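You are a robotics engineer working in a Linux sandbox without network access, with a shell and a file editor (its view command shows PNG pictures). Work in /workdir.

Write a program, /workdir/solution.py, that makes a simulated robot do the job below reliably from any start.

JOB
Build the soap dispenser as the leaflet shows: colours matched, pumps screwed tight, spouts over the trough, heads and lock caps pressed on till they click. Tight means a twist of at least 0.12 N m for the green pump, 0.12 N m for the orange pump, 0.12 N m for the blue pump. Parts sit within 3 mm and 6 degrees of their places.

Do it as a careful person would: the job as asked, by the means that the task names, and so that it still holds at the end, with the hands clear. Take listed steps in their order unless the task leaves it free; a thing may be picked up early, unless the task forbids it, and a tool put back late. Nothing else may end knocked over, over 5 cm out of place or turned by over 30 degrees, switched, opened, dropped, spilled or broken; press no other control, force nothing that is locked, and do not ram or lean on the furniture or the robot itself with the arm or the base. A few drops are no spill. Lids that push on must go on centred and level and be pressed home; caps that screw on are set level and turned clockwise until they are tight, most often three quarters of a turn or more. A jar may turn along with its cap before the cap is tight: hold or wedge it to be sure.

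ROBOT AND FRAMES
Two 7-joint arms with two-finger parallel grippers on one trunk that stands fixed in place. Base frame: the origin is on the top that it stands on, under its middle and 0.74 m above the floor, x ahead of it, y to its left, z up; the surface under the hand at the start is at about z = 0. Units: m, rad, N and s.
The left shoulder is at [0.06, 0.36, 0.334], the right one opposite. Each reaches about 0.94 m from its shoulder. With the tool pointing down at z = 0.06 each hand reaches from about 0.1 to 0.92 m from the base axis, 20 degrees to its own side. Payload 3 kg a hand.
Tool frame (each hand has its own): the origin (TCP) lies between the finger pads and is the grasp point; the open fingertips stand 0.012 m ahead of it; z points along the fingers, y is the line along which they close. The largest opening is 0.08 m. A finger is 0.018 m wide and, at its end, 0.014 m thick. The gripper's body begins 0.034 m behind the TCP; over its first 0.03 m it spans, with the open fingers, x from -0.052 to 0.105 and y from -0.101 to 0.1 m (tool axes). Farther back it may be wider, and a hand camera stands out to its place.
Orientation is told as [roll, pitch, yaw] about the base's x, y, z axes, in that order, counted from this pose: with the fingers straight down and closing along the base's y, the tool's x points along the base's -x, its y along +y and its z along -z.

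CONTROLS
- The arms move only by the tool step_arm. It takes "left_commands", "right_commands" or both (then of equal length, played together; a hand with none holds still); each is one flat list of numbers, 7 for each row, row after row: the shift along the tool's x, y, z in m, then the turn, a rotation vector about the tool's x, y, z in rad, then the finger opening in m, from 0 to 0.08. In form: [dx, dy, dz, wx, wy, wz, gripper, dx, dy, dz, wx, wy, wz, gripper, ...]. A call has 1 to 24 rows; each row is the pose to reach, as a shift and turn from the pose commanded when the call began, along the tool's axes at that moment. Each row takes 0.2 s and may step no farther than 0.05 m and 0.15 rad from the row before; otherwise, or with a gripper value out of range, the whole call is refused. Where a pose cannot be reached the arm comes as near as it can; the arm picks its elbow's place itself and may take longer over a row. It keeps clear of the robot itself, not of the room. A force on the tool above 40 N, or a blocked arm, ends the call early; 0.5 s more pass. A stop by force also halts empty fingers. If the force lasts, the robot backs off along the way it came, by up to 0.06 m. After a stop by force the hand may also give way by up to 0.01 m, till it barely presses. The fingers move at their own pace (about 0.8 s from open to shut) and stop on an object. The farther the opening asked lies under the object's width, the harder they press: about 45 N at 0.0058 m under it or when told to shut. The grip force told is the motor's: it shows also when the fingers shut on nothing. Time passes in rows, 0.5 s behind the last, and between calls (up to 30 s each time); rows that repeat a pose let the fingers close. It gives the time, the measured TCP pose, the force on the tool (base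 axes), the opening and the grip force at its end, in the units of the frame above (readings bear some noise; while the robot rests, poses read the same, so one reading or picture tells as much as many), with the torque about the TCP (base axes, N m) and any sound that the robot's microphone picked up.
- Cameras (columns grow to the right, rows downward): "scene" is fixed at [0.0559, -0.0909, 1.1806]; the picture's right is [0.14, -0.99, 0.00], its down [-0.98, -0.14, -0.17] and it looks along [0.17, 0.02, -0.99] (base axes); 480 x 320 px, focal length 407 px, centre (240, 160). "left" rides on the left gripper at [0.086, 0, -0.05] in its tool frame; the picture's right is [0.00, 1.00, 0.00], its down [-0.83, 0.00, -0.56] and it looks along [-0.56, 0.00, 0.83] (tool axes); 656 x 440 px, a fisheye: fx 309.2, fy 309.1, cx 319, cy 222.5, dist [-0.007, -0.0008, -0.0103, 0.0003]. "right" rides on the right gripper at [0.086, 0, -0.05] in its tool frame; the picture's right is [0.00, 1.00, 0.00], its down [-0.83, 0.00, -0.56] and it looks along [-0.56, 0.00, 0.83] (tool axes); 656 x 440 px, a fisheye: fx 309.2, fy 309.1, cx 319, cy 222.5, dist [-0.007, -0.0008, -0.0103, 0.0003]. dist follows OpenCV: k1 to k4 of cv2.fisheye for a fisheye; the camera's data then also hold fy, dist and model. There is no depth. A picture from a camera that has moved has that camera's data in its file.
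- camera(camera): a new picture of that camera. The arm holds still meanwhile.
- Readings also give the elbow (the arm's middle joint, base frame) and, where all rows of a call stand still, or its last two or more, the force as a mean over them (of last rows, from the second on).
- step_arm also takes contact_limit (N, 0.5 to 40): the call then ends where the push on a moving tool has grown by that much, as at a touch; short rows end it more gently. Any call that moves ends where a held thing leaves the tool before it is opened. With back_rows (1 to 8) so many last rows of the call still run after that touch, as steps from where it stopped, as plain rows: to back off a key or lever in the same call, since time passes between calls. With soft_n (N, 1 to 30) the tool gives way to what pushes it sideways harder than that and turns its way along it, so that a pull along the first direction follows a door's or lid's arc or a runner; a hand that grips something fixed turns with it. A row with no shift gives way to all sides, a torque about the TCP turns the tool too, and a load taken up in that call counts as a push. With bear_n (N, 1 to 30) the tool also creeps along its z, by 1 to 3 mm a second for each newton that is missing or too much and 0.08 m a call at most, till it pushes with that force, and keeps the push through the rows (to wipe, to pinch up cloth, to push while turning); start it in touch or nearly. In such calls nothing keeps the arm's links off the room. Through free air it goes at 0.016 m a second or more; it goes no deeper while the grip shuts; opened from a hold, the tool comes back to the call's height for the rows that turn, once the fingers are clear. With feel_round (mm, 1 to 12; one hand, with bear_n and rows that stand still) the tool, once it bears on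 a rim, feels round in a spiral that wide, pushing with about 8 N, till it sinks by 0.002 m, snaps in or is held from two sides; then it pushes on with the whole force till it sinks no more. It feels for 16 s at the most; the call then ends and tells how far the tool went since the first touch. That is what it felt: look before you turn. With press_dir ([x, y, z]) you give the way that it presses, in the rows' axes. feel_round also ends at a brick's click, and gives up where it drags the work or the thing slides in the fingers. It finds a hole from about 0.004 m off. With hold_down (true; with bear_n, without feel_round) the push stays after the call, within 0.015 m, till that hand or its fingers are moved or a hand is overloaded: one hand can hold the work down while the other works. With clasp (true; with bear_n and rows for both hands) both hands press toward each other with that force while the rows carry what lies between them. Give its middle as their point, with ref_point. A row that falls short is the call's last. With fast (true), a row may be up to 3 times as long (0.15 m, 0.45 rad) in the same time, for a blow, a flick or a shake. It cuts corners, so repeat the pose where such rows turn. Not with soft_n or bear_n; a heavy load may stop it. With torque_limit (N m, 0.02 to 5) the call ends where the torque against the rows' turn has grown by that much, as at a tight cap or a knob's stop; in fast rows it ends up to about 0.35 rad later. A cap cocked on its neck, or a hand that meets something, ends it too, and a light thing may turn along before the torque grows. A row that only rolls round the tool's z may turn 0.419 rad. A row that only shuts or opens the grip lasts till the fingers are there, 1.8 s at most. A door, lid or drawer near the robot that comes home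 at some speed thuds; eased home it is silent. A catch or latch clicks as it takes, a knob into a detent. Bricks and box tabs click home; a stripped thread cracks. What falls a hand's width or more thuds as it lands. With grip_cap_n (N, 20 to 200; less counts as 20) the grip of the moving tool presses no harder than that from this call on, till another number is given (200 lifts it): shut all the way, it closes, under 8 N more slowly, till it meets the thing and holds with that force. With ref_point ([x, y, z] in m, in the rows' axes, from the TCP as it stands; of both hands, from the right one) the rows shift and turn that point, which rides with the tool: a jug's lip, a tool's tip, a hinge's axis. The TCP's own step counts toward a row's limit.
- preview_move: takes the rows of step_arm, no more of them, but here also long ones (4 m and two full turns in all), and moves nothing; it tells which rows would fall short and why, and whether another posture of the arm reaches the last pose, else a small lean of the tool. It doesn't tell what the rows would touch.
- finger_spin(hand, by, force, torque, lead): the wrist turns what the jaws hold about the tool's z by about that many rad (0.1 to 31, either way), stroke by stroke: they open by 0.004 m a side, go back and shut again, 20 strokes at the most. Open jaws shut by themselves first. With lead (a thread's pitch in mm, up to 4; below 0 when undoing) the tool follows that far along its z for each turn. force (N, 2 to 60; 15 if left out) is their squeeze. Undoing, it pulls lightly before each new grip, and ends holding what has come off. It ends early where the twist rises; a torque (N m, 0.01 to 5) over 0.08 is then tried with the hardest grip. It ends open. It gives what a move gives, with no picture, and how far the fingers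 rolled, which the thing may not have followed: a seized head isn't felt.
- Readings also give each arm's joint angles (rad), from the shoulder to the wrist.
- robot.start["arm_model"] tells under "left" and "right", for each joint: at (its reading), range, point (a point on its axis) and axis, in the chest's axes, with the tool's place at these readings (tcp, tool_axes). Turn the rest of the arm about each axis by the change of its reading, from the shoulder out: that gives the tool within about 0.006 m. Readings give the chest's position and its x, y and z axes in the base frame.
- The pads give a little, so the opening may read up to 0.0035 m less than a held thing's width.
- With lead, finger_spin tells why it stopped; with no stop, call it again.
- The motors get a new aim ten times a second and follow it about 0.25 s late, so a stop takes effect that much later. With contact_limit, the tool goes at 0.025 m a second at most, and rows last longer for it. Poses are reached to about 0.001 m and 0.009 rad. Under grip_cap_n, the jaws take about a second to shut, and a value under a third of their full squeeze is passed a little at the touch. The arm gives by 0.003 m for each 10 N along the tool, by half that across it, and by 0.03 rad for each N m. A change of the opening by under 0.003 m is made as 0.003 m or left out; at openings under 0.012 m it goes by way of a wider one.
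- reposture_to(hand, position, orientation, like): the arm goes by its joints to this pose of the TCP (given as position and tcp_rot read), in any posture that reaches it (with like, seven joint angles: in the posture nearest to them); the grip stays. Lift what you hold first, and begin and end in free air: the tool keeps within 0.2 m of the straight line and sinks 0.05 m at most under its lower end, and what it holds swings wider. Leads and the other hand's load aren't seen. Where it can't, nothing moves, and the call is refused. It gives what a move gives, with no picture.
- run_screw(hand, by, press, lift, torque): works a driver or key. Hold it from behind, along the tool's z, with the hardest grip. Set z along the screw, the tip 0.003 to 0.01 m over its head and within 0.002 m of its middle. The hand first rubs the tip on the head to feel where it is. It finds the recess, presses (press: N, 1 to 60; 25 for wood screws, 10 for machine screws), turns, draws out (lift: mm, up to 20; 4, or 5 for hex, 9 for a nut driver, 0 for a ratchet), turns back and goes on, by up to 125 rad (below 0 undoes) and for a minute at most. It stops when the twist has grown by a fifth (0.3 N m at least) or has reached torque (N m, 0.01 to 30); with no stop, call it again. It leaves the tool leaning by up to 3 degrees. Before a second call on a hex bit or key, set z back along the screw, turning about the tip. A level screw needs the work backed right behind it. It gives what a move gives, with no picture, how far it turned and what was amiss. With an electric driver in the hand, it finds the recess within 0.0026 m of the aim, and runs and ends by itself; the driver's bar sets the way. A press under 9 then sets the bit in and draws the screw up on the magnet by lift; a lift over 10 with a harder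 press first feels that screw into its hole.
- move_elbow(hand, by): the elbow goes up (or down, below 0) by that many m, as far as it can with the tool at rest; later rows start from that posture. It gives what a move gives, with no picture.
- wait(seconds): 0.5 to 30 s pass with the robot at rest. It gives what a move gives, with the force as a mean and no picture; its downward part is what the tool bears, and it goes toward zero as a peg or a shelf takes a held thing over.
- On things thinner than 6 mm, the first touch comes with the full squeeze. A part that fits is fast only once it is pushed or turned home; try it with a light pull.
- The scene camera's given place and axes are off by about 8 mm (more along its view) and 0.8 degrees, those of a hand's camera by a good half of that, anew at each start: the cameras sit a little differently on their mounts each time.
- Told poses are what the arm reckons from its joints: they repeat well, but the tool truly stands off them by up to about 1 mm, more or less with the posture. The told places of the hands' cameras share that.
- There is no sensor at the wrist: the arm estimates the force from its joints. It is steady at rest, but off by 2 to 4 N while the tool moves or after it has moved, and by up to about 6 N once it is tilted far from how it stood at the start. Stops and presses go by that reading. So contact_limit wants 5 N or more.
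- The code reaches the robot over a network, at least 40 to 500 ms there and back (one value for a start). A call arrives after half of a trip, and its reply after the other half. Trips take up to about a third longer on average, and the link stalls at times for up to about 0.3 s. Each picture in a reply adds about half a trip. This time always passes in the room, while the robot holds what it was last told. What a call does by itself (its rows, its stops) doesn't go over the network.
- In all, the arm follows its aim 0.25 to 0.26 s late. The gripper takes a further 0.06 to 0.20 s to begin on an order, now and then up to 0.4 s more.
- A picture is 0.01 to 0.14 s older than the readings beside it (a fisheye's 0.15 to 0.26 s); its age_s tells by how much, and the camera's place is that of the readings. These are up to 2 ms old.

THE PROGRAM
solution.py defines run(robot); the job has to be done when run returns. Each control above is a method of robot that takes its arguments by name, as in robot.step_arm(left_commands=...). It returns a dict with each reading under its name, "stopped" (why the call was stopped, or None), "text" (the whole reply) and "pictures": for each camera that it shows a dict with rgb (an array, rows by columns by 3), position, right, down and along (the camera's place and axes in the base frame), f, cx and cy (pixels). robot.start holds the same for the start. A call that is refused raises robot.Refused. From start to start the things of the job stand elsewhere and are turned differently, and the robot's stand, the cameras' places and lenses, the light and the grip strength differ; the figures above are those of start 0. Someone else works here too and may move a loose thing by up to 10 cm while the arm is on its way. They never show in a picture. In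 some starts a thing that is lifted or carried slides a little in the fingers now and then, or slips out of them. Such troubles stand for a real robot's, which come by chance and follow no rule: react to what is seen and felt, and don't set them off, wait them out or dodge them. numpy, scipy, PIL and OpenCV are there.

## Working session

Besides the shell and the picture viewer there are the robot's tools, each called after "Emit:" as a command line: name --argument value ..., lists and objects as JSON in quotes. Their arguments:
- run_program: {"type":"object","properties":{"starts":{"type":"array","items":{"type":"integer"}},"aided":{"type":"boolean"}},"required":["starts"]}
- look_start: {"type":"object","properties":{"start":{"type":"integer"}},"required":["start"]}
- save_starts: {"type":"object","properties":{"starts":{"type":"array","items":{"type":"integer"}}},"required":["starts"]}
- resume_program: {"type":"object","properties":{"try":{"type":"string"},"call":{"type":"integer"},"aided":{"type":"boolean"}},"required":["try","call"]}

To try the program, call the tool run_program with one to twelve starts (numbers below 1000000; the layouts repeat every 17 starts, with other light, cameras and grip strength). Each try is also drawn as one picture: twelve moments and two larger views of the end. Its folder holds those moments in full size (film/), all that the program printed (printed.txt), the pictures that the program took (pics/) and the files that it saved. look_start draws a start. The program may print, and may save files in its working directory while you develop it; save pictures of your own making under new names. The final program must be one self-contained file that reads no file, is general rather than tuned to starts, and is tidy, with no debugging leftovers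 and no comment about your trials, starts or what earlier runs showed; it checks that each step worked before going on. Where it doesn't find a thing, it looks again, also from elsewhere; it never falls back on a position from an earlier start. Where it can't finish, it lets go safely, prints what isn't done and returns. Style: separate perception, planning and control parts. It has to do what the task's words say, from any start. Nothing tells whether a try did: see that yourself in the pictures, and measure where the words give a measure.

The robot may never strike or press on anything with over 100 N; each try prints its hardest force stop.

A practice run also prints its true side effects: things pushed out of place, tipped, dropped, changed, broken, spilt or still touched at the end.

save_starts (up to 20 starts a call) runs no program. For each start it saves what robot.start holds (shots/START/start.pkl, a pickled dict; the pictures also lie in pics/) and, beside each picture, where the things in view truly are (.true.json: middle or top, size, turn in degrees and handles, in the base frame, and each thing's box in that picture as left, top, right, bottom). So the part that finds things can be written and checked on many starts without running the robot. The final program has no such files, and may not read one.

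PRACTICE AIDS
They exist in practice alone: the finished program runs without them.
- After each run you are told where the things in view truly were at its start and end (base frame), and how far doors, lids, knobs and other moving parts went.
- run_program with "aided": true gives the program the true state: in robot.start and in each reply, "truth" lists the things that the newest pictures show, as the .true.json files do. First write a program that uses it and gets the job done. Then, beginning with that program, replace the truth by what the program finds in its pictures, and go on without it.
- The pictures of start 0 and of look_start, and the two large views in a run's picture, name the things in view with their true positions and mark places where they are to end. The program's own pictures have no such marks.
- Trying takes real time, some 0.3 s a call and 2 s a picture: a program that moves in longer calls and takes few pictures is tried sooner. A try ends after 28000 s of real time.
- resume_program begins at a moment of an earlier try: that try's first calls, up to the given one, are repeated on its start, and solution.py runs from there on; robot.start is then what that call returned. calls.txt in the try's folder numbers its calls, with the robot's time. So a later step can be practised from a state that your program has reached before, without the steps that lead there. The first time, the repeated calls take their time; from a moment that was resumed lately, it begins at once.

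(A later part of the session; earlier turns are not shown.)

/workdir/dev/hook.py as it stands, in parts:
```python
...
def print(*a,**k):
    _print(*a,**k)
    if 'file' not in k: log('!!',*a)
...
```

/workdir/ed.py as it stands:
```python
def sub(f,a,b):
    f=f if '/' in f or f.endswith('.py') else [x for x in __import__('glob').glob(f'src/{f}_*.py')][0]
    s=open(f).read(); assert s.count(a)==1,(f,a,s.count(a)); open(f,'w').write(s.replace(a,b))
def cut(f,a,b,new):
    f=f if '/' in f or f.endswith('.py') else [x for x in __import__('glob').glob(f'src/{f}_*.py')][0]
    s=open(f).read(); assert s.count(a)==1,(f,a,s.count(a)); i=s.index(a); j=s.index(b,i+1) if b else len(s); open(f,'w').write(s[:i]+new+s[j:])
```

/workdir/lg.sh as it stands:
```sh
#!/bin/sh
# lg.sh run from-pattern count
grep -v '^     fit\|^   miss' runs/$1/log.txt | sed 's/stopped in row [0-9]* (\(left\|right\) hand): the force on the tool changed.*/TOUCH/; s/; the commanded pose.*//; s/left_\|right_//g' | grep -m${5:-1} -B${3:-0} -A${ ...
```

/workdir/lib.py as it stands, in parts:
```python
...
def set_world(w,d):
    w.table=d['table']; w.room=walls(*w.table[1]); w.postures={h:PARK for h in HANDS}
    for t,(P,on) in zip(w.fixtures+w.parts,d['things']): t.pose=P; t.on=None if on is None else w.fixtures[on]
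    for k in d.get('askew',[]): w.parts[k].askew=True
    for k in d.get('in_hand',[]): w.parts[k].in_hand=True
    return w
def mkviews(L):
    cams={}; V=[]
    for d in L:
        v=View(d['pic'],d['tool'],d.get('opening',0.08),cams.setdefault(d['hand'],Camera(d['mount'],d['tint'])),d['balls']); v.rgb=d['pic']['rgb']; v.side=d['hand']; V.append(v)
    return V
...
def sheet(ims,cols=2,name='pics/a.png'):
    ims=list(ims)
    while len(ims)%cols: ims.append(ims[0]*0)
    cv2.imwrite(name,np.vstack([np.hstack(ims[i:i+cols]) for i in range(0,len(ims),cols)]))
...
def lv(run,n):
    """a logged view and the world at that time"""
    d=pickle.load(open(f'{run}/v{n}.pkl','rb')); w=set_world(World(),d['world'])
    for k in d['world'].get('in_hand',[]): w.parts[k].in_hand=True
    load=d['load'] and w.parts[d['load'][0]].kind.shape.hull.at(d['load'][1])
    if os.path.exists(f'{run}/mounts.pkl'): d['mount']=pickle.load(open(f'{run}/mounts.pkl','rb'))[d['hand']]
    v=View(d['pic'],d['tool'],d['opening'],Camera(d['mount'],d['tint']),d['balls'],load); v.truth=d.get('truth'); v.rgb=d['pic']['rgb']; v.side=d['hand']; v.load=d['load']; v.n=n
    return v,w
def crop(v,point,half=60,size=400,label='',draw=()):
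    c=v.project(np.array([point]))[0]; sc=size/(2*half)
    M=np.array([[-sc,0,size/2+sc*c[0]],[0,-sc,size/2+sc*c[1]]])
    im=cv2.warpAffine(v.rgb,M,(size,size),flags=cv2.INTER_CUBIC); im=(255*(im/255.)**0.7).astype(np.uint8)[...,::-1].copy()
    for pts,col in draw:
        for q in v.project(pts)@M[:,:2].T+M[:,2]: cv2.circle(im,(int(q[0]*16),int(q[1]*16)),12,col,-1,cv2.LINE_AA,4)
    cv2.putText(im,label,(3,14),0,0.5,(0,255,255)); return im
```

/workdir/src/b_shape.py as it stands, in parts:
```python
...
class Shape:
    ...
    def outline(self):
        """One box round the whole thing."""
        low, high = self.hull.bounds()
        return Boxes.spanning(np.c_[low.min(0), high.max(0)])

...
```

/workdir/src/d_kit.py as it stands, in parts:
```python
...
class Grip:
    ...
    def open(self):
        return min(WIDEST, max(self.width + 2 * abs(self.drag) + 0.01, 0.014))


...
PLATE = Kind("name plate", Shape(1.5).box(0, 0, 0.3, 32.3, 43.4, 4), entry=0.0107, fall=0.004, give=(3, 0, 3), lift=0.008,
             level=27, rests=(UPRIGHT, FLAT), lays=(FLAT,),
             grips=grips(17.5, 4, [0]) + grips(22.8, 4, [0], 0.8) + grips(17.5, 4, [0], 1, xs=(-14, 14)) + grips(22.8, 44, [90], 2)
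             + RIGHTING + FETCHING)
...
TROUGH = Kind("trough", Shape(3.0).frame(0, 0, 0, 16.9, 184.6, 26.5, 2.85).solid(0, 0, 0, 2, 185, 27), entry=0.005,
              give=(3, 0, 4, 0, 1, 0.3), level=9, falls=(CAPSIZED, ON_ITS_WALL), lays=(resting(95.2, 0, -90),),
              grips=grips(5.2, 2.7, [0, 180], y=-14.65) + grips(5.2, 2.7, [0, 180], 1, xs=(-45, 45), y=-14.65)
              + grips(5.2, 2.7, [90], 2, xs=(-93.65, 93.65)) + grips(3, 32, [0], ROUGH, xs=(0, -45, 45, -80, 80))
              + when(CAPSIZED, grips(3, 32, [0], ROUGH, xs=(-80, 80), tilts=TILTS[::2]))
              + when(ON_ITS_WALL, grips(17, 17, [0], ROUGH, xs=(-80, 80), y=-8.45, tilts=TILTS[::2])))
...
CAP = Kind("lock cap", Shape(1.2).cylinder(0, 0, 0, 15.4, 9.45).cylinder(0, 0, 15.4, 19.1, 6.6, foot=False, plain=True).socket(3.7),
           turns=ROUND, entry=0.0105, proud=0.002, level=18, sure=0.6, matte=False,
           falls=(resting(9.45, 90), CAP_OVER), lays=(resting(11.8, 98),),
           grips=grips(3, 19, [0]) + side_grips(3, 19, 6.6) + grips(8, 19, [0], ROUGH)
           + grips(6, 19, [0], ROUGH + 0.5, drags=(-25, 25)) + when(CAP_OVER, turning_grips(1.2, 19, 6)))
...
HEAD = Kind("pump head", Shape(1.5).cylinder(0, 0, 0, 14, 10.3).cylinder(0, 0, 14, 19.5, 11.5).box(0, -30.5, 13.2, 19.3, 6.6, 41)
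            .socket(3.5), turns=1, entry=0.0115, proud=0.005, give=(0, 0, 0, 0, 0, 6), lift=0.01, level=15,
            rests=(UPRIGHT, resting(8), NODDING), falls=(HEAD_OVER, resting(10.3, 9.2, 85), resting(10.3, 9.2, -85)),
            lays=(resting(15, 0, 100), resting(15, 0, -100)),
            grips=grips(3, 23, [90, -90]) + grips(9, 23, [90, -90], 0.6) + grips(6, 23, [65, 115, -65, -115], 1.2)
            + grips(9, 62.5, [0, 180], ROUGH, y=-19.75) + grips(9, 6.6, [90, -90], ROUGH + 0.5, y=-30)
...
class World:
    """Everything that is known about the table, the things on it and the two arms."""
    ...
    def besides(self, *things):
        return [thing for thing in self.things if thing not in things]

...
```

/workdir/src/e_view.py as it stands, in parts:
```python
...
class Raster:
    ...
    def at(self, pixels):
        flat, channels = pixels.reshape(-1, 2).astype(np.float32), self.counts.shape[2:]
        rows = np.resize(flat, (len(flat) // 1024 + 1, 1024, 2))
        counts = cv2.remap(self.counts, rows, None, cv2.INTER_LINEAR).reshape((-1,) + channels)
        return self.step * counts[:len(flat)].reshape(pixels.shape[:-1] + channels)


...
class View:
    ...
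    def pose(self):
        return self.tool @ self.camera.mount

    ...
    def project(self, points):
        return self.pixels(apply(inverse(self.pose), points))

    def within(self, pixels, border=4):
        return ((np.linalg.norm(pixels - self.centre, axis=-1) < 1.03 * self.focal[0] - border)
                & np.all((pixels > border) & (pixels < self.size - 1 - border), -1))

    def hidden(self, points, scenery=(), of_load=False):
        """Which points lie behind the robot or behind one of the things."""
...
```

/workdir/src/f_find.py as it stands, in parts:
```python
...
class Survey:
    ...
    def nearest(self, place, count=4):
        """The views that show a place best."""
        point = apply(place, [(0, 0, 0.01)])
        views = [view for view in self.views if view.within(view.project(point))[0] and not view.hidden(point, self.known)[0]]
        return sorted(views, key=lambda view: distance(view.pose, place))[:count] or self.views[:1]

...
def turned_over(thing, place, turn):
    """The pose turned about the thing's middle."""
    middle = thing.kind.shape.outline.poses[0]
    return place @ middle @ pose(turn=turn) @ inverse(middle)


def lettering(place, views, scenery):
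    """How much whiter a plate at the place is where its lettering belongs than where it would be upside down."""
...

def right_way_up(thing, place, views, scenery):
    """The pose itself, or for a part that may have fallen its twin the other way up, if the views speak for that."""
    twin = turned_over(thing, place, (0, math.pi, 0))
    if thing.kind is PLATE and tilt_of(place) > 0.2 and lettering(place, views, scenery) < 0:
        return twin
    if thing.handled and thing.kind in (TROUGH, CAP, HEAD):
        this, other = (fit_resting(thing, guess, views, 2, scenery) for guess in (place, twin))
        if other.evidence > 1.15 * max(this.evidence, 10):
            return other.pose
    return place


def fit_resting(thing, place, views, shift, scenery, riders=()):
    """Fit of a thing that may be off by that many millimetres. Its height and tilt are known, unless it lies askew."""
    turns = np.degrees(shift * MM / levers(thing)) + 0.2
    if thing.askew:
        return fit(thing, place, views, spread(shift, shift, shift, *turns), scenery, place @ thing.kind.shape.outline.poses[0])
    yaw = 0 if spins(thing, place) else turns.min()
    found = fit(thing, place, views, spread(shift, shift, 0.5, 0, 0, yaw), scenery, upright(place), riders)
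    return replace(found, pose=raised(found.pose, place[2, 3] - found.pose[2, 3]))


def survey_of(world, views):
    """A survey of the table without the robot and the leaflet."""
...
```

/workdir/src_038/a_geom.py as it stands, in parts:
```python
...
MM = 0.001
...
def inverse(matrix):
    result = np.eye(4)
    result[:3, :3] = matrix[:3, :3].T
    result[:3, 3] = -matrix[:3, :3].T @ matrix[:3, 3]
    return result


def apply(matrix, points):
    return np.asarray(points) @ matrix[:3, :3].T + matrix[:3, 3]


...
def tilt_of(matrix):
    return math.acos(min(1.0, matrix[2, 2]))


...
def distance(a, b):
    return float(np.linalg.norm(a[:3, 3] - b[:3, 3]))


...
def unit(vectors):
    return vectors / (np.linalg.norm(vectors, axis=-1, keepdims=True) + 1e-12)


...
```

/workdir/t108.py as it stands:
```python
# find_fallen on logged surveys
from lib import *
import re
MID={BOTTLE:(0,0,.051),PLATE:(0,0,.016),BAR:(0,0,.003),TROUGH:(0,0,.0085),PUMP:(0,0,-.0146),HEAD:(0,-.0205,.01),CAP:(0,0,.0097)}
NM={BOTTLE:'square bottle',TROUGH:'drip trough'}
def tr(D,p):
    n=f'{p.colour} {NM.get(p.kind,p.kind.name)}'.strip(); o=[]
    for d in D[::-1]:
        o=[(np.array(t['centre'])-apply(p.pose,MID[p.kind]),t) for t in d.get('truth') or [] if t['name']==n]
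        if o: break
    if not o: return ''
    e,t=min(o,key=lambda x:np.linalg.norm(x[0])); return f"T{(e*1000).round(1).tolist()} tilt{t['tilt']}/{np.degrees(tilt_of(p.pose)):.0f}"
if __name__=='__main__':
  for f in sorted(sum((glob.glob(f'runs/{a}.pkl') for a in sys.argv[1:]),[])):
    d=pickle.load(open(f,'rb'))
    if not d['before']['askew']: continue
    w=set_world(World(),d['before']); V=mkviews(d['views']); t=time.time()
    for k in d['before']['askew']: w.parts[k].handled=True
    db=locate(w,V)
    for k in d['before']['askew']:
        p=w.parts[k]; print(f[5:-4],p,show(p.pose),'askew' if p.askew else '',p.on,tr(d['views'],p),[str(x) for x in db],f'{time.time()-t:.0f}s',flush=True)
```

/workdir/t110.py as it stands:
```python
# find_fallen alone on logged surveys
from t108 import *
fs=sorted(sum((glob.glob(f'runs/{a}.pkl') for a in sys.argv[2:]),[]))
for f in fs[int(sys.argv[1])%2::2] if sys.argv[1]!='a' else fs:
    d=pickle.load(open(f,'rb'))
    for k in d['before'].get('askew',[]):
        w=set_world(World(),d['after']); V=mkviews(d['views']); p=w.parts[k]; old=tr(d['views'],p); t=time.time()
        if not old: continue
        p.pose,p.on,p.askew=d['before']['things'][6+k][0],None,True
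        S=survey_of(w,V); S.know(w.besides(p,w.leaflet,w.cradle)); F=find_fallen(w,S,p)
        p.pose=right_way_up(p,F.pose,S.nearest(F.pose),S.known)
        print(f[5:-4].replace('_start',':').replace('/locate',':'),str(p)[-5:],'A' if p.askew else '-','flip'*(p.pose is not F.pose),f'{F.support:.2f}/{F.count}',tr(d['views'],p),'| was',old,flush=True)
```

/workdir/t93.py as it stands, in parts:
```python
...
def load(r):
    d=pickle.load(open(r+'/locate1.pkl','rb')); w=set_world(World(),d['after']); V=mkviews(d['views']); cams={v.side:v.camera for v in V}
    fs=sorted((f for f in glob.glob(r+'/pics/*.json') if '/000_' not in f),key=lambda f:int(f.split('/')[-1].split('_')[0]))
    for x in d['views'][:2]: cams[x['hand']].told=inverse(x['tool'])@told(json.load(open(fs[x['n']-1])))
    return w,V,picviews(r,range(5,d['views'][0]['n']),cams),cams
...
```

```bash
cd /workdir && sed -n 95,199p src/b_shape.py; cat lib.py
```

```text
        count = max(16, round(2 * math.pi * radius * MM / self.spacing))
        angles = np.arange(count) * 2 * math.pi / count
        cos, sin, zero = np.cos(angles), np.sin(angles), np.zeros(count)
        self._add(MM * np.c_[x + radius * cos, y + radius * sin, zero + z], np.c_[-sin, cos, zero])

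    def rectangle(self, x, y, z, length, width):
        corners = [(x + i * length / 2, y + j * width / 2, z) for i, j in ((1, 1), (-1, 1), (-1, -1), (1, -1))]
        for a, b in zip(corners, corners[1:] + corners[:1]):
            self.line(a, b)
        return corners

    def solid(self, x, y, low, high, length, width):
        self.spans.append(MM * np.array([(x - length / 2, x + length / 2), (y - width / 2, y + width / 2), (low, high)]))
        return self

    def box(self, x, y, low, high, length, width):
        for a, b in zip(self.rectangle(x, y, low, length, width), self.rectangle(x, y, high, length, width)):
            self.line(a, b)
        return self.solid(x, y, low, high, length, width)

    def frame(self, x, y, low, high, length, width, wall):
        """Four walls round an opening of the given length and width."""
        for side in (-1, 1):
            self.solid(x + side * (length + wall) / 2, y, low, high, wall, width + 2 * wall)
            self.solid(x, y + side * (width + wall) / 2, low, high, length, wall)
        self.rectangle(x, y, high, length, width)
        self.rectangle(x, y, high, length + 2 * wall, width + 2 * wall)
        return self

    def cylinder(self, x, y, low, high, radius, foot=True, plain=False):
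        """An upright cylinder; a plain one does not have the colour of the thing."""
        self.cylinders.append(MM * np.array([x, y, radius, low, high]))
        self.plain.append(plain)
        for z in (low, high)[not foot:]:
            self.circle(x, y, z, radius)
        return self

    def hole(self, x, y, low, high, radius):
        self.holes.append(MM * np.array([x, y, radius, low]))
        self.circle(x, y, high, radius)
        return self

    def socket(self, radius):
        """The dark mouth of a hole in the middle of the underside."""
        return self.cylinder(0, 0, -0.02, 0, radius, foot=False, plain=True)

    def boxes(self):
        return Boxes.spanning(self.spans)

    def hull(self):
        """Boxes that cover the whole thing."""
        return Boxes.spanning(self.spans + [((x - r, x + r), (y - r, y + r), (low, high))
                                            for x, y, r, low, high in self.cylinders])

    def outline(self):
        """One box round the whole thing."""
        low, high = self.hull.bounds()
        return Boxes.spanning(np.c_[low.min(0), high.max(0)])

    def edges(self, eye):
        """Edge points and their tangents as seen from eye, the flanks of the cylinders included."""
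        points, tangents = [self.points], [self.tangents]
        for x, y, radius, low, high in self.cylinders:
            away = math.hypot(eye[0] - x, eye[1] - y)
            if away > 1.3 * radius:
                count = max(1, round((high - low) / self.spacing))
                heights = low + (np.arange(count) + 0.5) * (high - low) / count
                for side in (-1, 1):
                    angle = math.atan2(eye[1] - y, eye[0] - x) + side * math.acos(radius / away)
                    foot = (x + radius * math.cos(angle), y + radius * math.sin(angle))
                    points.append(np.c_[np.tile(foot, (count, 1)), heights])
                    tangents.append(np.tile((0.0, 0.0, 1.0), (count, 1)))
        return np.vstack(points), np.vstack(tangents)

    def cast(self, eye, rays):
        """Depth of the first surface that each ray meets, whether it faces up and whether it has the thing's colour."""
        def within_circle(x, y, radius):
            dx, dy = eye[0] - x, eye[1] - y
            a = rays[:, 0] ** 2 + rays[:, 1] ** 2 + 1e-12
            b = dx * rays[:, 0] + dy * rays[:, 1]
            square = b * b - a * (dx * dx + dy * dy - radius * radius)
            root = np.sqrt(np.maximum(square, 0))
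            return np.where(square > 0, (-b - root) / a, np.inf), np.where(square > 0, (-b + root) / a, -np.inf)

        def at_height(z):
            return (z - eye[2]) / (rays[:, 2] + 1e-12)

        crossings = [self.boxes.depths(eye, rays)]
        for x, y, radius, low, high in self.cylinders:
            enter, leave = within_circle(x, y, radius)
            first, last = np.sort([at_height(low), at_height(high)], axis=0)
            crossings.append((np.maximum(enter, first), np.minimum(leave, last), first >= enter))
        near, far, on_top = (np.vstack(column) for column in zip(*crossings))
        for x, y, radius, low in self.holes:
            enter, leave = within_circle(x, y, radius)
            leave = np.minimum(leave, np.where(at_height(low) > 0, at_height(low), np.inf))
            inside = (enter < near) & (near < leave)
            near, on_top = np.where(inside, leave, near), on_top & ~inside
        near = np.where((near < far) & (near > 0), near, np.inf)
        first, each = near.argmin(0), np.arange(len(rays))
        hit = np.isfinite(near[first, each])
        return near[first, each], hit & on_top[first, each], hit & ~np.array([False] * len(self.spans) + self.plain)[first]
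import os,glob,pickle,time,sys,warnings
import numpy as np
for _f in sorted(glob.glob('/workdir/src/*.py')): exec(compile(open(_f).read(),_f,'exec'))
DEBUG=False
np.set_printoptions(precision=4,suppress=True,linewidth=170)
BASEBALLS=np.array([(0.06,y,z,0.08) for y in(-.36,.36) for z in(0.05,0.14,0.22,0.3)])
def told(p):
    T=np.eye(4); T[:3,:3]=Rotation.from_matrix(np.c_[p['right'],p['down'],p['along']]).as_matrix(); T[:3,3]=p['position']; return T
def oldview(run,n,mount=None,opening=0.08):
    d=pickle.load(open(f'{run}/{n}.pkl','rb')); p=d['pic']; tool=np.eye(4); tool[:3,3],tool[:3,:3]=d['pose']
    M=np.eye(4); M[:3,:3]=np.c_[(0,1,0),(-0.8267,0,-0.5627),(-0.5627,0,0.8267)]; M[:3,:3]=Rotation.from_matrix(M[:3,:3]).as_matrix(); M[:3,3]=(0.086,0,-0.05)
    v=View(p,told(p)@inverse(M),opening,Camera(M,None) if mount is None else mount,BASEBALLS); v.rgb=p['rgb']
    if v.camera.table_tint is None: v.camera.table_tint=mode_tint(v)
    v.x=0; v.name=n; v.truth=d.get('truth'); return v
def show(T): return f'{(T[:3,3]*1000).round(2)} yaw {np.degrees(yaw_of(T)):.2f} tilt {np.degrees(tilt_of(T)):.2f}'
def overlay(items,size=(480,360),cols=4,name='pics/a.png',pad=12,whole=False):
    """items: (view,[(kind,pose)...],scenery,label)"""
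    ims=[]
    for v,things,scen,label in items:
        uvs=[v.project(EdgeScan(k,P,v,scen,2).points) for k,P in things]; uv=np.vstack(uvs+[np.zeros((0,2))])
        if not len(uv) or whole: lo,hi=np.array([0,0.]),np.array([656,440.])
        else: lo,hi=uv.min(0)-pad,uv.max(0)+pad
        sc=min(size[0]/(hi-lo)[0],size[1]/(hi-lo)[1]); c=(lo+hi)/2
        M=np.array([[-sc,0,size[0]/2+sc*c[0]],[0,-sc,size[1]/2+sc*c[1]]])
        im=cv2.warpAffine(v.rgb,M,size,flags=cv2.INTER_CUBIC); im=(255*(im/255.)**0.7).astype(np.uint8)
        for u,col in zip(uvs,itertools.cycle([(255,0,60),(255,255,0),(0,255,255)])):
            for q in u@M[:,:2].T+M[:,2]: cv2.circle(im,(int(q[0]*16),int(q[1]*16)),12,col,-1,cv2.LINE_AA,4)
        cv2.putText(im,label,(3,14),0,0.5,(255,255,0)); ims.append(im)
    cols=min(cols,len(ims))
    while len(ims)%cols: ims.append(ims[0]*0)
    cv2.imwrite(name,np.vstack([np.hstack(ims[i:i+cols]) for i in range(0,len(ims),cols)])[...,::-1])

def mode_tint(v):
    t=v.raw_tint.values[20:-20:3,100:-100:3].reshape(-1,2); c=np.median(t,0)
    for r in(0.1,0.06,0.04,0.03,0.03): c=t[np.linalg.norm(t-c,axis=1)<r].mean(0)
    return c

def views_of(f,told=False):
    cams={}; V=[]
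    for d in pickle.load(open(f,'rb')):
        cam=cams.setdefault(d['hand'],Camera(d['told'] if told else d['mount'],d['tint']))
        v=View(d['pic'],d['tool'],0.08,cam,d['balls']); v.rgb=d['pic']['rgb']; v.side=d['hand']; V.append(v)
    return V

def survey_views(run):
    cams={}; out={}
    for f in ('mid','cal_left','cal_right','high'):
        out[f]=[]
        for d in pickle.load(open(f'{run}/{f}.pkl','rb')):
            cam=cams.setdefault(d['hand'],Camera(d['mount'],d['tint']))
            if f.startswith('cal'): cam.mount=d['mount']
            v=View(d['pic'],d['tool'],0.08,cam,d['balls']); v.rgb=d['pic']['rgb']; v.side=d['hand']; out[f].append(v)
    return out
def srun(i): return sorted(glob.glob(f'runs/02[0-2]_start{i}/mid.pkl'))[-1][:-8]
def set_world(w,d):
    w.table=d['table']; w.room=walls(*w.table[1]); w.postures={h:PARK for h in HANDS}
    for t,(P,on) in zip(w.fixtures+w.parts,d['things']): t.pose=P; t.on=None if on is None else w.fixtures[on]
    for k in d.get('askew',[]): w.parts[k].askew=True
    for k in d.get('in_hand',[]): w.parts[k].in_hand=True
    return w
def mkviews(L):
    cams={}; V=[]
    for d in L:
        v=View(d['pic'],d['tool'],d.get('opening',0.08),cams.setdefault(d['hand'],Camera(d['mount'],d['tint'])),d['balls']); v.rgb=d['pic']['rgb']; v.side=d['hand']; V.append(v)
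    return V
def wdict(w): return dict(table=w.table,things=[(t.pose,None if t.on is None else w.fixtures.index(t.on)) for t in w.fixtures+w.parts])
Ls=pickle.load(open('/workdir/layouts.pkl','rb'))
def err(i,t):
    o=[]
    if t.pose is None: return (999,0)
    for k,c,P in Ls[i%17]:
        if k==t.kind.name and c==t.colour:
            D=inverse(P)@t.pose; o.append((np.linalg.norm(D[:3,3])*1000,0 if t.kind.turns==ROUND else np.degrees(wrap(yaw_of(D),2*math.pi/t.kind.turns))))
    return min(o) if o else (-1,0)
def errs(i,w): return ' '.join(f'{t}!{e[0]:.0f}/{e[1]:.0f}' for t in w.fixtures+w.parts for e in[err(i,t)] if e[0]>2.5 or abs(e[1])>2.5)
def found(i): return set_world(World(),pickle.load(open(f'/workdir/found{i}.pkl','rb')))
BGR={'green':(60,160,60),'orange':(0,130,255),'blue':(220,100,30),'wood':(120,170,200),'grey':(110,110,110)}
def topmap(w,label='',extra=(),sc=480,x=(-0.1,0.85),y=(-0.7,0.85)):
    im=np.full((int((x[1]-x[0])*sc),int((y[1]-y[0])*sc),3),255,np.uint8)
    def px(P): return np.c_[(y[1]-P[:,1])*sc,(x[1]-P[:,0])*sc]
    def draw(B,col,fill=True):
        for c in B.corners():
            h=cv2.convexHull((px(c)*16).astype(np.int32))
            cv2.fillConvexPoly(im,h,col,cv2.LINE_AA,4) if fill else cv2.polylines(im,[h],True,col,1,cv2.LINE_AA,4)
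    draw(w.room,(220,220,220)); draw(ROBOT_FITTINGS,(200,200,200))
    for s in(-1,1): cv2.circle(im,tuple(px(np.array([[0.06,0.36*s]]))[0].astype(int)),int(0.07*sc),(150,150,150),1)
    for t in w.things: draw(t.hull,BGR[t.tint] if t.kind not in(BAR,TROUGH,CAP) else (200,0,200),t.kind is not LEAFLET and t.kind is not STAND)
    for B,col in extra: draw(B,col,False)
    cv2.putText(im,label,(3,16),0,0.6,(0,0,0)); return im
def sheet(ims,cols=2,name='pics/a.png'):
    ims=list(ims)
    while len(ims)%cols: ims.append(ims[0]*0)
    cv2.imwrite(name,np.vstack([np.hstack(ims[i:i+cols]) for i in range(0,len(ims),cols)]))
def orthoview(v,c,half,z,px=500):
    g=np.linspace(half,-half,px); P=np.stack([c[0]+g[:,None]+0*g,c[1]+g[None,:]+0*g[:,None],z+0*g[:,None]+0*g],-1)
    im=cv2.remap(v.rgb,v.project(P).astype(np.float32),None,cv2.INTER_CUBIC); im=(255*(im/255.)**0.8).astype(np.uint8)[...,::-1].copy()
    for a in np.arange(-1,1,0.05):
        for ax in (0,1):
            k=int(round((c[ax]+half-a)/(2*half)*(px-1)))
            if 0<=k<px:
                s=im[k] if ax==0 else im[:,k]; s[::6]=(0,255,255)
                cv2.putText(im,f'{a*1000:.0f}',(0,k) if ax==0 else (k,10),0,0.35,(0,255,255))
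    return im
def wire(v,B,im,col=(0,255,255),sc=1):
    for c in B.corners():
        for i in range(8):
            for b in (1,2,4):
                if not i&b:
                    P=np.linspace(c[i],c[i|b],40); ok=apply(inverse(v.pose),P)[:,2]>0.01; u=v.project(P)[ok]*sc
                    if len(u)>1: cv2.polylines(im,[(u*16).astype(np.int32)],False,col,1,cv2.LINE_AA,4)
    return im
def bright(v,sc=1): return cv2.resize((255*(v.rgb/255.)**0.7).astype(np.uint8)[...,::-1],None,fx=sc,fy=sc,interpolation=cv2.INTER_CUBIC)

def lv(run,n):
    """a logged view and the world at that time"""
    d=pickle.load(open(f'{run}/v{n}.pkl','rb')); w=set_world(World(),d['world'])
    for k in d['world'].get('in_hand',[]): w.parts[k].in_hand=True
    load=d['load'] and w.parts[d['load'][0]].kind.shape.hull.at(d['load'][1])
    if os.path.exists(f'{run}/mounts.pkl'): d['mount']=pickle.load(open(f'{run}/mounts.pkl','rb'))[d['hand']]
    v=View(d['pic'],d['tool'],d['opening'],Camera(d['mount'],d['tint']),d['balls'],load); v.truth=d.get('truth'); v.rgb=d['pic']['rgb']; v.side=d['hand']; v.load=d['load']; v.n=n
    return v,w
def crop(v,point,half=60,size=400,label='',draw=()):
    c=v.project(np.array([point]))[0]; sc=size/(2*half)
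    M=np.array([[-sc,0,size/2+sc*c[0]],[0,-sc,size/2+sc*c[1]]])
    im=cv2.warpAffine(v.rgb,M,(size,size),flags=cv2.INTER_CUBIC); im=(255*(im/255.)**0.7).astype(np.uint8)[...,::-1].copy()
    for pts,col in draw:
        for q in v.project(pts)@M[:,:2].T+M[:,2]: cv2.circle(im,(int(q[0]*16),int(q[1]*16)),12,col,-1,cv2.LINE_AA,4)
    cv2.putText(im,label,(3,14),0,0.5,(0,255,255)); return im
```

```bash
cd /workdir && cat > t111.py <<'E'
# socket darkness on logged views
from t108 import *
def socket_dark(thing, place, views, scenery):
    ring = np.array([(math.cos(a), math.sin(a), 0) for a in np.arange(0, 6.28, 0.4)]); out=[]
    for view in views:
        inner, outer = (apply(place, r * MM * ring) for r in (1.5, 6.0))
        if view.hidden(outer, scenery).any() or not view.within(view.project(outer)).all(): continue
        a, b = (np.median(view.image.at(view.project(points)).sum(1)) for points in (inner, outer))
        out.append((round(float(a / b),2), round(distance(view.pose,place),2)))
    return out
for f in sorted(sum((glob.glob(f'runs/{a}.pkl') for a in sys.argv[1:]),[])):
    d=pickle.load(open(f,'rb')); w=set_world(World(),d['after']); V=mkviews(d['views']); S=survey_of(w,V)
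    for k in (8,9,13,14,15):
        p=w.parts[k]
        if p.pose is None or p.seated: continue
        twin=turned_over(p,p.pose,(0,math.pi,0)); 
        up = twin if twin[2,2]<0 else p.pose
        print(f[5:-4],p,tr(d['views'],p),socket_dark(p,up,S.nearest(p.pose),w.besides(p)))
E
python3 t111.py '038_start73/locate8' '038_start73/locate9' '038_start7[0-2]/locate1' '038_start6[3-5]/locate1'
```

```text
038_start63/locate1 lock cap T[294.8, 40.9, 0.3] tilt0/0 [(1.04, 0.32), (0.99, 0.39), (0.9, 0.43), (1.0, 0.43)]
038_start63/locate1 lock cap T[0.4, -0.7, 0.3] tilt0/0 [(0.98, 0.35), (1.04, 0.42), (0.97, 0.43)]
038_start63/locate1 green pump head T[-0.4, -0.1, 0.0] tilt0/0 [(1.0, 0.31), (1.0, 0.35), (1.0, 0.36), (1.0, 0.38)]
038_start63/locate1 orange pump head T[0.2, -0.5, 0.0] tilt0/0 [(1.0, 0.35), (0.99, 0.45), (1.0, 0.53)]
038_start63/locate1 blue pump head T[0.2, -1.7, -8.0] tilt0/0 [(1.0, 0.34), (1.0, 0.71)]
038_start64/locate1 lock cap T[116.8, 147.0, 0.3] tilt0/0 [(1.03, 0.34), (0.85, 0.37), (0.84, 0.37), (1.05, 0.4)]
038_start64/locate1 lock cap T[-0.6, 0.1, 0.3] tilt0/0 [(1.0, 0.29), (1.01, 0.29), (0.99, 0.35), (0.99, 0.38)]
038_start64/locate1 green pump head T[-0.2, 0.7, 0.0] tilt0/0 [(1.0, 0.35), (1.0, 0.38), (1.0, 0.67), (1.0, 0.74)]
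038_start64/locate1 orange pump head T[-0.4, 1.2, 0.0] tilt0/0 [(1.0, 0.34), (1.0, 0.36), (1.0, 0.61)]
038_start64/locate1 blue pump head T[-0.9, -0.5, 0.0] tilt0/0 [(1.0, 0.32), (1.0, 0.34), (1.0, 0.36), (1.0, 0.36)]
038_start65/locate1 lock cap T[-0.7, -0.5, 0.3] tilt0/0 [(1.05, 0.32), (1.04, 0.34), (1.01, 0.39), (0.95, 0.4)]
038_start65/locate1 lock cap T[0.2, -0.5, 0.3] tilt0/0 [(0.97, 0.37), (0.96, 0.37), (0.91, 0.38), (0.96, 0.4)]
038_start65/locate1 green pump head  [(1.0, 0.34), (1.01, 0.47), (0.99, 0.58)]
038_start65/locate1 orange pump head T[0.4, -0.2, 0.0] tilt0/0 [(1.0, 0.29), (1.0, 0.35), (1.0, 0.35), (1.0, 0.39)]
038_start65/locate1 blue pump head T[0.3, -0.4, 0.0] tilt0/0 [(1.0, 0.3), (1.0, 0.31), (1.0, 0.34), (1.0, 0.38)]
038_start70/locate1 lock cap T[0.3, 0.5, 0.3] tilt0/0 [(1.06, 0.33), (1.01, 0.34), (0.99, 0.4)]
038_start70/locate1 lock cap T[-47.5, 205.0, 0.3] tilt0/0 [(1.12, 0.23), (1.11, 0.28), (0.99, 0.35)]
038_start70/locate1 green pump head T[0.5, 0.4, 0.0] tilt0/0 [(1.0, 0.35), (1.01, 0.38), (0.99, 0.43), (1.02, 0.44)]
038_start70/locate1 orange pump head T[0.4, -0.7, 0.0] tilt0/0 [(1.0, 0.29), (1.0, 0.32), (1.0, 0.39), (1.0, 0.42)]
038_start70/locate1 blue pump head T[-0.7, -0.6, 0.0] tilt0/0 [(1.0, 0.34), (1.0, 0.39), (1.0, 0.41), (1.0, 0.51)]
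038_start71/locate1 lock cap T[153.3, 344.8, 0.3] tilt0/0 [(0.98, 0.31), (0.94, 0.34), (0.98, 0.38), (1.0, 0.41)]
038_start71/locate1 lock cap T[-0.8, -0.4, 0.3] tilt0/0 [(0.98, 0.35), (1.04, 0.38), (1.0, 0.71)]
038_start71/locate1 green pump head T[0.2, 0.1, 0.0] tilt0/0 [(1.0, 0.33), (1.01, 0.43), (1.0, 0.44), (1.01, 0.51)]
038_start71/locate1 orange pump head T[0.2, 0.2, 0.0] tilt0/0 [(1.0, 0.34), (1.0, 0.37), (1.0, 0.43), (1.0, 0.45)]
038_start71/locate1 blue pump head T[0.8, -0.3, 0.0] tilt0/0 [(1.0, 0.33), (1.0, 0.4), (0.99, 0.43), (1.01, 0.43)]
038_start72/locate1 lock cap T[0.5, 1.6, 0.3] tilt0/0 [(1.07, 0.31), (1.0, 0.34), (0.98, 0.42), (0.95, 0.46)]
038_start72/locate1 lock cap T[1.3, -4.0, 0.3] tilt0/0 [(1.0, 0.33), (1.01, 0.35), (0.99, 0.44), (1.03, 0.51)]
038_start72/locate1 green pump head T[0.8, -1.3, 0.0] tilt0/0 [(1.0, 0.35), (0.99, 0.38), (1.01, 0.39), (1.0, 0.41)]
038_start72/locate1 orange pump head T[5.4, -0.4, 0.0] tilt0/0 [(1.02, 0.36), (1.0, 0.38)]
038_start72/locate1 blue pump head  [(1.0, 0.36), (1.01, 0.51), (0.99, 0.63), (1.01, 0.69)]
038_start73/locate8 blue pump head T[0.4, 2.0, 0.0] tilt180/0 [(0.39, 0.22), (0.45, 0.29), (0.55, 0.29), (0.55, 0.33)]
038_start73/locate9 blue pump head T[2.5, 1.3, 0.0] tilt180/0 [(0.36, 0.19), (0.51, 0.37), (0.8, 0.67), (0.87, 0.75)]
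```

```bash
cd /workdir && cat src/h_control.py && cat t103.py && python3 t103.py 2>&1 | tail -40
```

```text
# ======================================================================================
# Control: one hand's moves, grip and camera
# ======================================================================================

SWING = np.array([0.9] * 6 + [2.0])     # longest move of each joint in one call
TOUCH = 8                               # force that counts as a touch
OUT_OF_REACH = "out of reach"


class Trouble(Exception):
    """A step did not go as planned."""


class Blocked(Trouble):
    """The hand does not get to where it was meant to go."""


def floats(values):
    return [float(value) for value in np.ravel(values)]


class Hand:
    """Drives one arm and keeps its latest readings."""

    def __init__(self, robot, world, name):
        self.robot, self.world, self.name = robot, world, name
        self.arm = ARMS[name]
        self.camera = None
        self.load = None
        self.way_out = []       # poses that lead from the place of work into free air
        self.clicked = False
        self._read(robot.start)
        self.aim = self.pose
        self.opening = min(WIDEST, self.width)

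    def _read(self, reply):
        def reading(key):
            return reply[f"{self.name}_{key}"]

        self.pose = pose(reading("position"), Rotation.from_euler("xyz", reading("tcp_rot")).as_rotvec()) @ TOOL_DOWN
        self.force, self.torque = np.array(reading("contact_force")), np.array(reading("torque"))
        self.width = reading("gripper_width")
        self.world.postures[self.name] = self.arm.from_readings(np.array(reading("joint angles")))
        self.stopped = reply.get("stopped") or OUT_OF_REACH * (OUT_OF_REACH in reply.get("text", ""))
        self.clicked |= any(sound in (reply.get("heard") or "") for sound in ("snap", "click"))
        if self.stopped:
            self.aim = self.pose
        if self.load:
            self._mind_load()

    def _mind_load(self):
        part = self.load.part
        part.pose = self.pose @ self.load.held
        if "left the tool" in self.stopped or not self.spans(self.load.grip.width):
            part.pose = raised(part.pose, -part.hull.bounds()[0][:, 2].min())
            part.in_hand, part.askew, self.load = False, True, None
            raise Trouble(f"the {part} has slipped out of the fingers")

    @property
    def posture(self):
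        return self.world.postures[self.name]

    @property
    def boxes(self):
        return hand_boxes(self.width, self.load.part, self.load.held) if self.load else hand_boxes(self.width)

    def play(self, tools, **options):
        """Runs the tool through the poses, one row each. Tells whether it got to the end."""
        for first in range(0, len(tools), 24):
            steps = [inverse(self.aim) @ tool for tool in tools[first:first + 24]]
            rows = [[*step[:3, 3], *turn_of(step), self.opening] for step in steps]
            reply = self.robot.step_arm(**{f"{self.name}_commands": floats(rows)}, **options)
            self.aim = self.aim @ pose(steps[-1][:3, 3], turn_of(steps[-1]))
            self._read(reply)
            if self.stopped:
                return False
        return True

    def move(self, *tools, step=0.025, **options):
        return self.play(densely([self.aim, *tools], step, 0.12)[1:], **options)

    def open_to(self, opening):
        if opening != self.opening:
            self.opening = opening
            self.play([self.aim])

    def creep(self, *tools, gently=False):
        """Moves on till the first touch; gently where one is expected. Tells whether there was none."""
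        return self.move(*tools, step=0.0025 if gently else 0.008, contact_limit=TOUCH)

    def steer(self, tool, points):
        """Goes to the pose, and makes up for sticking joints till the points, which ride with the tool, are in line."""
        self.move(tool)
        for _ in range(3):
            if np.linalg.norm((apply(self.pose, points) - apply(tool, points))[:, :2], axis=1).max() < 0.5 * MM:
                break
            self.move(*between(self.aim, tool @ inverse(self.pose) @ self.aim, [0.6]))

    def bear(self, force, **options):
        """Pushes straight down for a second."""
        self.play([self.aim] * 5, bear_n=force, press_dir=floats(-self.aim[2, :3]), **options)
        self.aim = self.pose

    def retreat(self):
        """Goes on along the way out, if it is still on it, and opens empty fingers. Tells whether it got to the end."""
        free = self.move(*[tool for tool in self.way_out if tool[2, 3] > self.pose[2, 3] + MM])
        self.way_out = []
        if free and not self.load:
            self.open_to(WIDEST)
        return free

    def spans(self, width):
        """Whether the shut fingers have something of that width between them."""
        return max(0.3 * width, width - 6 * MM) < self.width < width + 3 * MM

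    def close_on(self, part, grip):
        """Shuts the fingers, which centre and square the part between them. Tells whether they hold it."""
        self.open_to(0)
        if self.spans(grip.width):
            meant = inverse(grip.tool)
            off = (inverse(self.pose) @ part.pose - meant)[:3, 3] * (1, 0, 1)
            self.load = Load(part, grip, shifted(meant, off * (np.linalg.norm(off) < 3 * MM)), part.pose)
            part.in_hand, part.handled, part.on, part.askew, self.clicked = True, True, None, False, False
        return part.in_hand

    def let_go(self):
        load, self.load = self.load, None
        load.part.in_hand = False
        self.open_to(load.grip.open)

    def swing(self, posture, split=True):
        """A straight move of the joints. One that is refused is tried in halves, and then as a move of the tool."""
        tool = self.arm.tool(posture)
        angles = Rotation.from_matrix((tool @ TOOL_DOWN)[:3, :3]).as_euler("xyz")
        try:
            reply = self.robot.reposture_to(hand=self.name, position=floats(tool[:3, 3]), orientation=floats(angles),
                                            like=floats(self.arm.to_readings(posture)))
        except self.robot.Refused:
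            if split:
                self.swing((self.posture + posture) / 2, False)
                self.swing(posture, False)
            else:
                self.move(*self.arm.tool(np.linspace(self.posture, posture, 6)[1:]))
        else:
            self.aim = tool
            self._read(reply)
        if self.stopped:
            raise Blocked(f"the {self.name} arm was stopped on its way: {self.stopped}")

    def route(self, posture):
        """A path round everything that is known, and over the clutter if there is one; or None."""
        space = Space(self.world, self.name, self.world.things, other_posture=self.world.postures[OTHER[self.name]])
        return space.path(posture, self.boxes, CLUTTER) or space.path(posture, self.boxes, 0)

    def travel(self, posture):
        self.retreat()
        path = self.route(posture)
        if not path and self.pose[2, 3] < 0.3 and self.creep(raised(self.aim, 0.05)):
            path = self.route(posture)
        if not path:
            raise Blocked(f"the {self.name} arm finds no free path")
        for goal in path:
            count = math.ceil(np.abs((goal - self.posture) / SWING).max())
            for stop in np.linspace(self.posture, goal, count + 1)[1:]:
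                self.swing(stop)

    def look(self):
        self._read(self.robot.wait(seconds=0.5))
        picture = self.robot.camera(camera=self.name)["pictures"][self.name]
        if self.camera is None:
            axes = Rotation.from_matrix(np.c_[picture["right"], picture["down"], picture["along"]])
            self.camera = Camera(inverse(self.pose) @ pose(picture["position"], axes.as_rotvec()), np.zeros(2))
        load = self.load and self.load.part.kind.shape.hull.at(self.load.held)
        return View(picture, self.pose, self.width, self.camera, arm_balls(self.world.postures), load)


class Crew:
    """Both hands. Only one of them is away from its parking posture at a time."""

    def __init__(self, robot, world):
        self.hands = {name: Hand(robot, world, name) for name in HANDS}

    def __iter__(self):
        return iter(self.hands.values())

    @property
    def loaded(self):
        return next((hand for hand in self if hand.load), None)

    def park(self, names=HANDS):
        for name in names:
            if np.abs(self.hands[name].posture - PARK).max() > 0.05:
                self.hands[name].travel(PARK)

    def bring(self, name, posture):
        self.park([OTHER[name]])
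        self.hands[name].travel(posture)
        return self.hands[name]
import re,glob
for f in sorted(glob.glob('runs/0[23][0-9]_*/log.txt')):
    if f<'runs/029': continue
    n=0; out=[]; t0=0
    for l in open(f):
        m=re.match(r'== t=([\d.]+) .*take (.*?) (left|right)',l)
        if m: cur=m[2].replace('name ','').replace('lock ','').replace('pump head','head').split()[-1]; n+=1; t0=float(m[1])
        m=re.match(r'\s+t=([\d.]+) z=([\d.]+).*left the tool',l)
        if m: out.append(f'{n}:{cur}@z{float(m[2]):.0f}+{float(m[1])-t0:.0f}s')
    print(f[5:8],f.split('start')[1][:-8],f'({n})',' '.join(out),end=' || ')
029 34 (11) 4:plate@z185+28s || 029 35 (5) 3:plate@z258+88s || 029 36 (13)  || 029 37 (7)  || 029 38 (19) 1:plate@z120+36s || 029 39 (15) 4:trough@z251+64s || 029 40 (9) 4:plate@z230+108s || 029 41 (19) 1:bar@z362+55s || 029 42 (22)  || 029 43 (18) 1:bar@z164+57s || 029 44 (11) 1:bar@z305+55s 9:bar@z292+51s 10:bar@z208+182s || 029 45 (7)  || 030 38 (0)  || 030 39 (0)  || 030 44 (0)  || 031 38 (5)  || 031 39 (5)  || 031 44 (5) 2:plate@z377+37s || 032 36 (0)  || 032 42 (0)  || 033 47 (13) 4:plate@z74+38s 12:plate@z184+34s || 033 48 (19)  || 037 51 (10) 8:bar@z248+228s || 037 52 (0)  || 037 53 (17)  || 037 54 (10)  || 037 55 (18)  || 037 56 (0)  || 037 57 (21)  || 037 58 (19) 4:plate@z193+24s || 037 59 (9)  || 037 60 (56) 2:plate@z99+55s 5:plate@z28+42s 9:plate@z66+57s 25:plate@z100+34s 38:plate@z223+55s 39:plate@z356+43s 44:plate@z149+53s 54:bar@z173+39s || 037 61 (17)  || 037 62 (26)  || 038 63 (22)  || 038 64 (20)  || 038 65 (8) 8:bottle@z217+30s || 038 66 (22) 1:plate@z61+62s 21:head@z89+27s || 038 67 (19)  || 038 68 (17)  || 038 69 (16)  || 038 70 (19)  || 038 71 (24)  || 038 72 (19)  || 038 73 (29) 9:bar@z223+28s 19:head@z140+22s || 038 74 (18)  ||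 
```

```bash
cd /workdir && python3 - <<'E'
from ed import *
cut('f','def right_way_up(','def fit_resting(','''def socket_shown(place, views, scenery):
    """Over zero if the underside of a cap or a head at the place is dark in its middle, as it should be; else under zero."""
    ring = MM * np.array([(math.cos(angle), math.sin(angle), 0) for angle in np.linspace(0, 6, 16)])
    total = 0.0
    for view in views:
        eye, inner, outer = apply(inverse(place), view.pose[:3, 3]), apply(place, 1.5 * ring), apply(place, 6 * ring)
        if unit(eye)[2] < -0.5 and view.within(view.project(outer)).all() and not view.hidden(outer, scenery).any():
            middle, around = (np.median(view.image.at(view.project(points)).sum(1)) for points in (inner, outer))
            total += (0.75 - middle / around) / (eye @ eye)
    return total


def right_way_up(thing, place, views, scenery):
    """The pose itself, or for a part that may have fallen its twin the other way up, if the views speak for that."""
    twin = turned_over(thing, place, (0, math.pi, 0))
    if thing.kind is PLATE and tilt_of(place) > 0.2:
        return twin if lettering(place, views, scenery) < 0 else place
    if thing.handled and thing.kind in (CAP, HEAD) and abs(place[2, 2]) > 0.8:
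        upward, capsized = (place, twin) if place[2, 2] > 0 else (twin, place)
        shown = socket_shown(capsized, views, scenery)
        return capsized if shown > 0 else upward if shown < 0 else place
    if thing.handled and thing.kind in (TROUGH, CAP, HEAD):
        this, other = (fit_resting(thing, guess, views, 2, scenery) for guess in (place, twin))
        if other.evidence > 1.15 * max(this.evidence, 10):
            return other.pose
    return place


''')
E
python3 t110.py a '038_start73/locate*' '038_start66/locate*' 2>&1 | tail -30
```

```text
038:66:3 plate A  0.69/628 T[-0.9, 0.4, -1.2] tilt66/70 | was T[-0.9, 0.4, -1.2] tilt66/70
038:66:4 rough A  0.70/1069 T[-1.7, -1.2, 3.8] tilt0/1 | was T[-1.7, -1.2, 3.8] tilt0/1
038:66:5 rough A  0.69/1097 T[-1.3, -0.6, 2.2] tilt1/1 | was T[-8.5, 9.1, 15.1] tilt1/88
038:66:6 rough A  0.59/1065 T[-0.2, 1.9, 3.6] tilt1/1 | was T[4.6, -20.4, 12.5] tilt1/86
038:66:7 rough A  0.68/1133 T[-2.3, 0.5, -0.4] tilt1/7 | was T[-2.3, 0.5, -0.4] tilt1/7
038:66:8  head -  0.62/796 T[-0.3, 0.8, 0.0] tilt0/0 | was T[-0.3, 0.8, 0.0] tilt0/0
038:73:10  head A  0.77/752 T[-1.9, 0.6, -0.7] tilt24/26 | was T[-1.8, 0.7, -0.7] tilt24/26
038:73:11  head A  0.69/752 T[-1.7, 0.3, -0.9] tilt24/26 | was T[-1.7, 0.3, -0.9] tilt24/26
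038:73:14  head A  0.60/760 T[-2.2, 0.7, -3.2] tilt24/28 | was T[-2.2, 0.7, -3.2] tilt24/28
038:73:15  head A  0.62/766 T[-2.1, 0.1, -1.8] tilt24/26 | was T[-2.1, 0.2, -1.9] tilt24/26
038:73:18  head A  0.55/759 T[-2.4, 0.5, -1.4] tilt24/25 | was T[-2.4, 0.5, -1.4] tilt24/24
038:73:19  head A  0.56/766 T[-2.1, 0.2, -1.2] tilt24/25 | was T[-2.1, 0.3, -1.2] tilt24/25
038:73:22  head A  0.56/813 T[-2.5, 0.7, -0.9] tilt24/25 | was T[-2.2, 0.5, -0.8] tilt24/25
038:73:25  head -  0.60/776 T[-1.5, 1.5, 3.0] tilt24/0 | was T[-1.6, 1.4, 3.0] tilt24/0
038:73:28  head A  0.51/829 T[-2.8, 0.8, -1.9] tilt24/24 | was T[-2.8, 0.8, -1.9] tilt24/24
038:73:3 rough A  0.81/1105 T[-0.2, 0.7, 0.1] tilt0/0 | was T[-0.4, 1.4, 0.3] tilt0/0
038:73:5 k bar -  0.93/1730 T[-0.2, 0.6, 0.0] tilt0/0 | was T[-0.1, 0.8, 0.0] tilt0/0
038:73:8  head - flip 0.63/664 T[0.4, 2.0, 0.5] tilt180/180 | was T[0.4, 2.0, 0.0] tilt180/0
```

```bash
cd /workdir && W=170 ./lg.sh 038_start73 'locate 10 ' 0 42 1
```

```text
locate 10 18 doubt [] moved ['blue pump head[169.4 -166.6 4.5|-12.1 -25.2 82.1]']
   fallen blue pump head [169.4 -166.2 4.6|-11.8 -26.2 82.2] 0.69/752 askew=True T[0.0, 1.9, -0.1] yaw-0.0 tilt24/26
locate 11 22 doubt [] moved []
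   recovered t=2693.8 cpu=432
== t=2693.8 cpu=436 take blue pump head left grip#57 1.8+0.6+0.2 
       blue pump head True T[0.2, 3.3, 2.0] yaw-0.4 tilt24/28
       blue pump head False T[-0.8, 6.1, 3.0] yaw0.3 tilt24/0
!! blue pump head: the blue pump head is not where it was
== t=2744.2 recover False
locate 12 14 doubt ['blue pump head'] moved []
locate 13 16 doubt ['stand', 'blue pump head'] moved []
   fallen blue pump head [170.3 -166.7 6.6|-12.9 -27.6 82.4] 0.60/762 askew=True T[0.0, 3.4, -2.0] yaw-0.6 tilt24/28
locate 14 22 doubt ['stand'] moved ['blue pump head[170.3 -166.7 6.6|-12.9 -27.6 82.4]']
   recovered t=2929.1 cpu=553
== t=2929.1 cpu=557 take blue pump head left grip#57 1.8+0.7+0.2 
!! blue pump head: the blue pump head is not where it was
== t=2971.0 recover True
   fallen blue pump head [169.8 -166.5 5.5|-13.1 -25.3 82.5] 0.61/770 askew=True T[-0.3, 2.7, -0.9] yaw0.0 tilt24/26
locate 15 18 doubt [] moved []
   recovered t=3067.4 cpu=591
== t=3067.4 cpu=594 take blue pump head left grip#57 1.8+0.6+0.2 
       blue pump head True T[-1.2, 3.8, -0.3] yaw-1.0 tilt24/23
       blue pump head False T[-2.2, 4.1, 11.0] yaw-0.4 tilt24/0
!! blue pump head: the blue pump head is not where it was
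== t=3118.9 recover False
locate 16 14 doubt ['blue pump head'] moved []
locate 17 16 doubt ['stand', 'blue pump head'] moved []
   fallen blue pump head [169.7 -166.5 5.4|-11.8 -23.9 82.0] 0.58/756 askew=True T[0.0, 2.8, -0.3] yaw0.8 tilt24/24
locate 18 22 doubt [] moved ['blue pump head[169.7 -166.5 5.4|-11.8 -23.9 82.0]']
   recovered t=3302.6 cpu=697
== t=3302.6 cpu=700 take blue pump head left grip#57 1.8+0.6+0.2 
       blue pump head True T[0.3, 3.5, 2.4] yaw0.5 tilt24/25
       blue pump head True T[-7.4, 12.0, 10.0] yaw-2.2 tilt24/28
   took False w=0.0328
!! blue pump head: no hand can get at it
== t=3354.9 recover True
   fallen blue pump head [169.4 -166.1 5.3|-10.9 -24.9 82.2] 0.56/765 askew=True T[-0.1, 2.4, -0.2] yaw0.3 tilt24/25
locate 19 18 doubt [] moved []
   recovered t=3463.1 cpu=752
== t=3463.1 cpu=754 take blue pump head left grip#57 1.8+0.5+0.2 
       blue pump head True T[-0.9, 2.8, 2.6] yaw-1.7 tilt24/27
       blue pump head False T[-0.9, 4.2, 3.0] yaw0.2 tilt24/0
!! blue pump head: the blue pump head is not where it was
```

```bash
cd /workdir && grep -n "fit v.*blue pump head" runs/038_start73/log.txt | awk '{print $3}' | uniq | tr '\n' ' '; cat > t112.py <<'E'
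from lib import *
run=sys.argv[1]; k=int(sys.argv[2]); ims=[]
for n in map(int,sys.argv[3:]):
    v,w=lv('runs/'+run,n); p=w.parts[k]
    c=apply(p.pose,p.kind.shape.outline.poses[0][:3,3]); half=0.045*v.focal[0]/np.linalg.norm(c-v.pose[:3,3])
    ims.append(crop(v,c,half,400,f'v{n}'))
sheet(ims,min(3,len(ims)))
E
```

```text
v218 v219 v218 v219 v218 v219 v218 v219 v238 v239 v238 v239 v238 v239 v238 v239 v240 v241 v245 v246 v247 v262 v263 v262 v263 v262 v263 v262 v263 v264 v265 v268 v269 v270 v293 v294 v293 v294 v293 v294 v293 v294 v317 v336 v337 v336 v337 v336 v337 v336 v337 v360 v361 v360 v361 v360 v361 v360 v361 v380 v381 v380 v381 v380 v381 v380 v381 v404 v405 v404 v405 v404 v405 v404 v405 v426 v447 v448 v447 v448 v447 v448 v447 v448 
```

```bash
cd /workdir && python3 t112.py 038_start73 15 293 294 317 336 337 361
```

```text
(no output)
```

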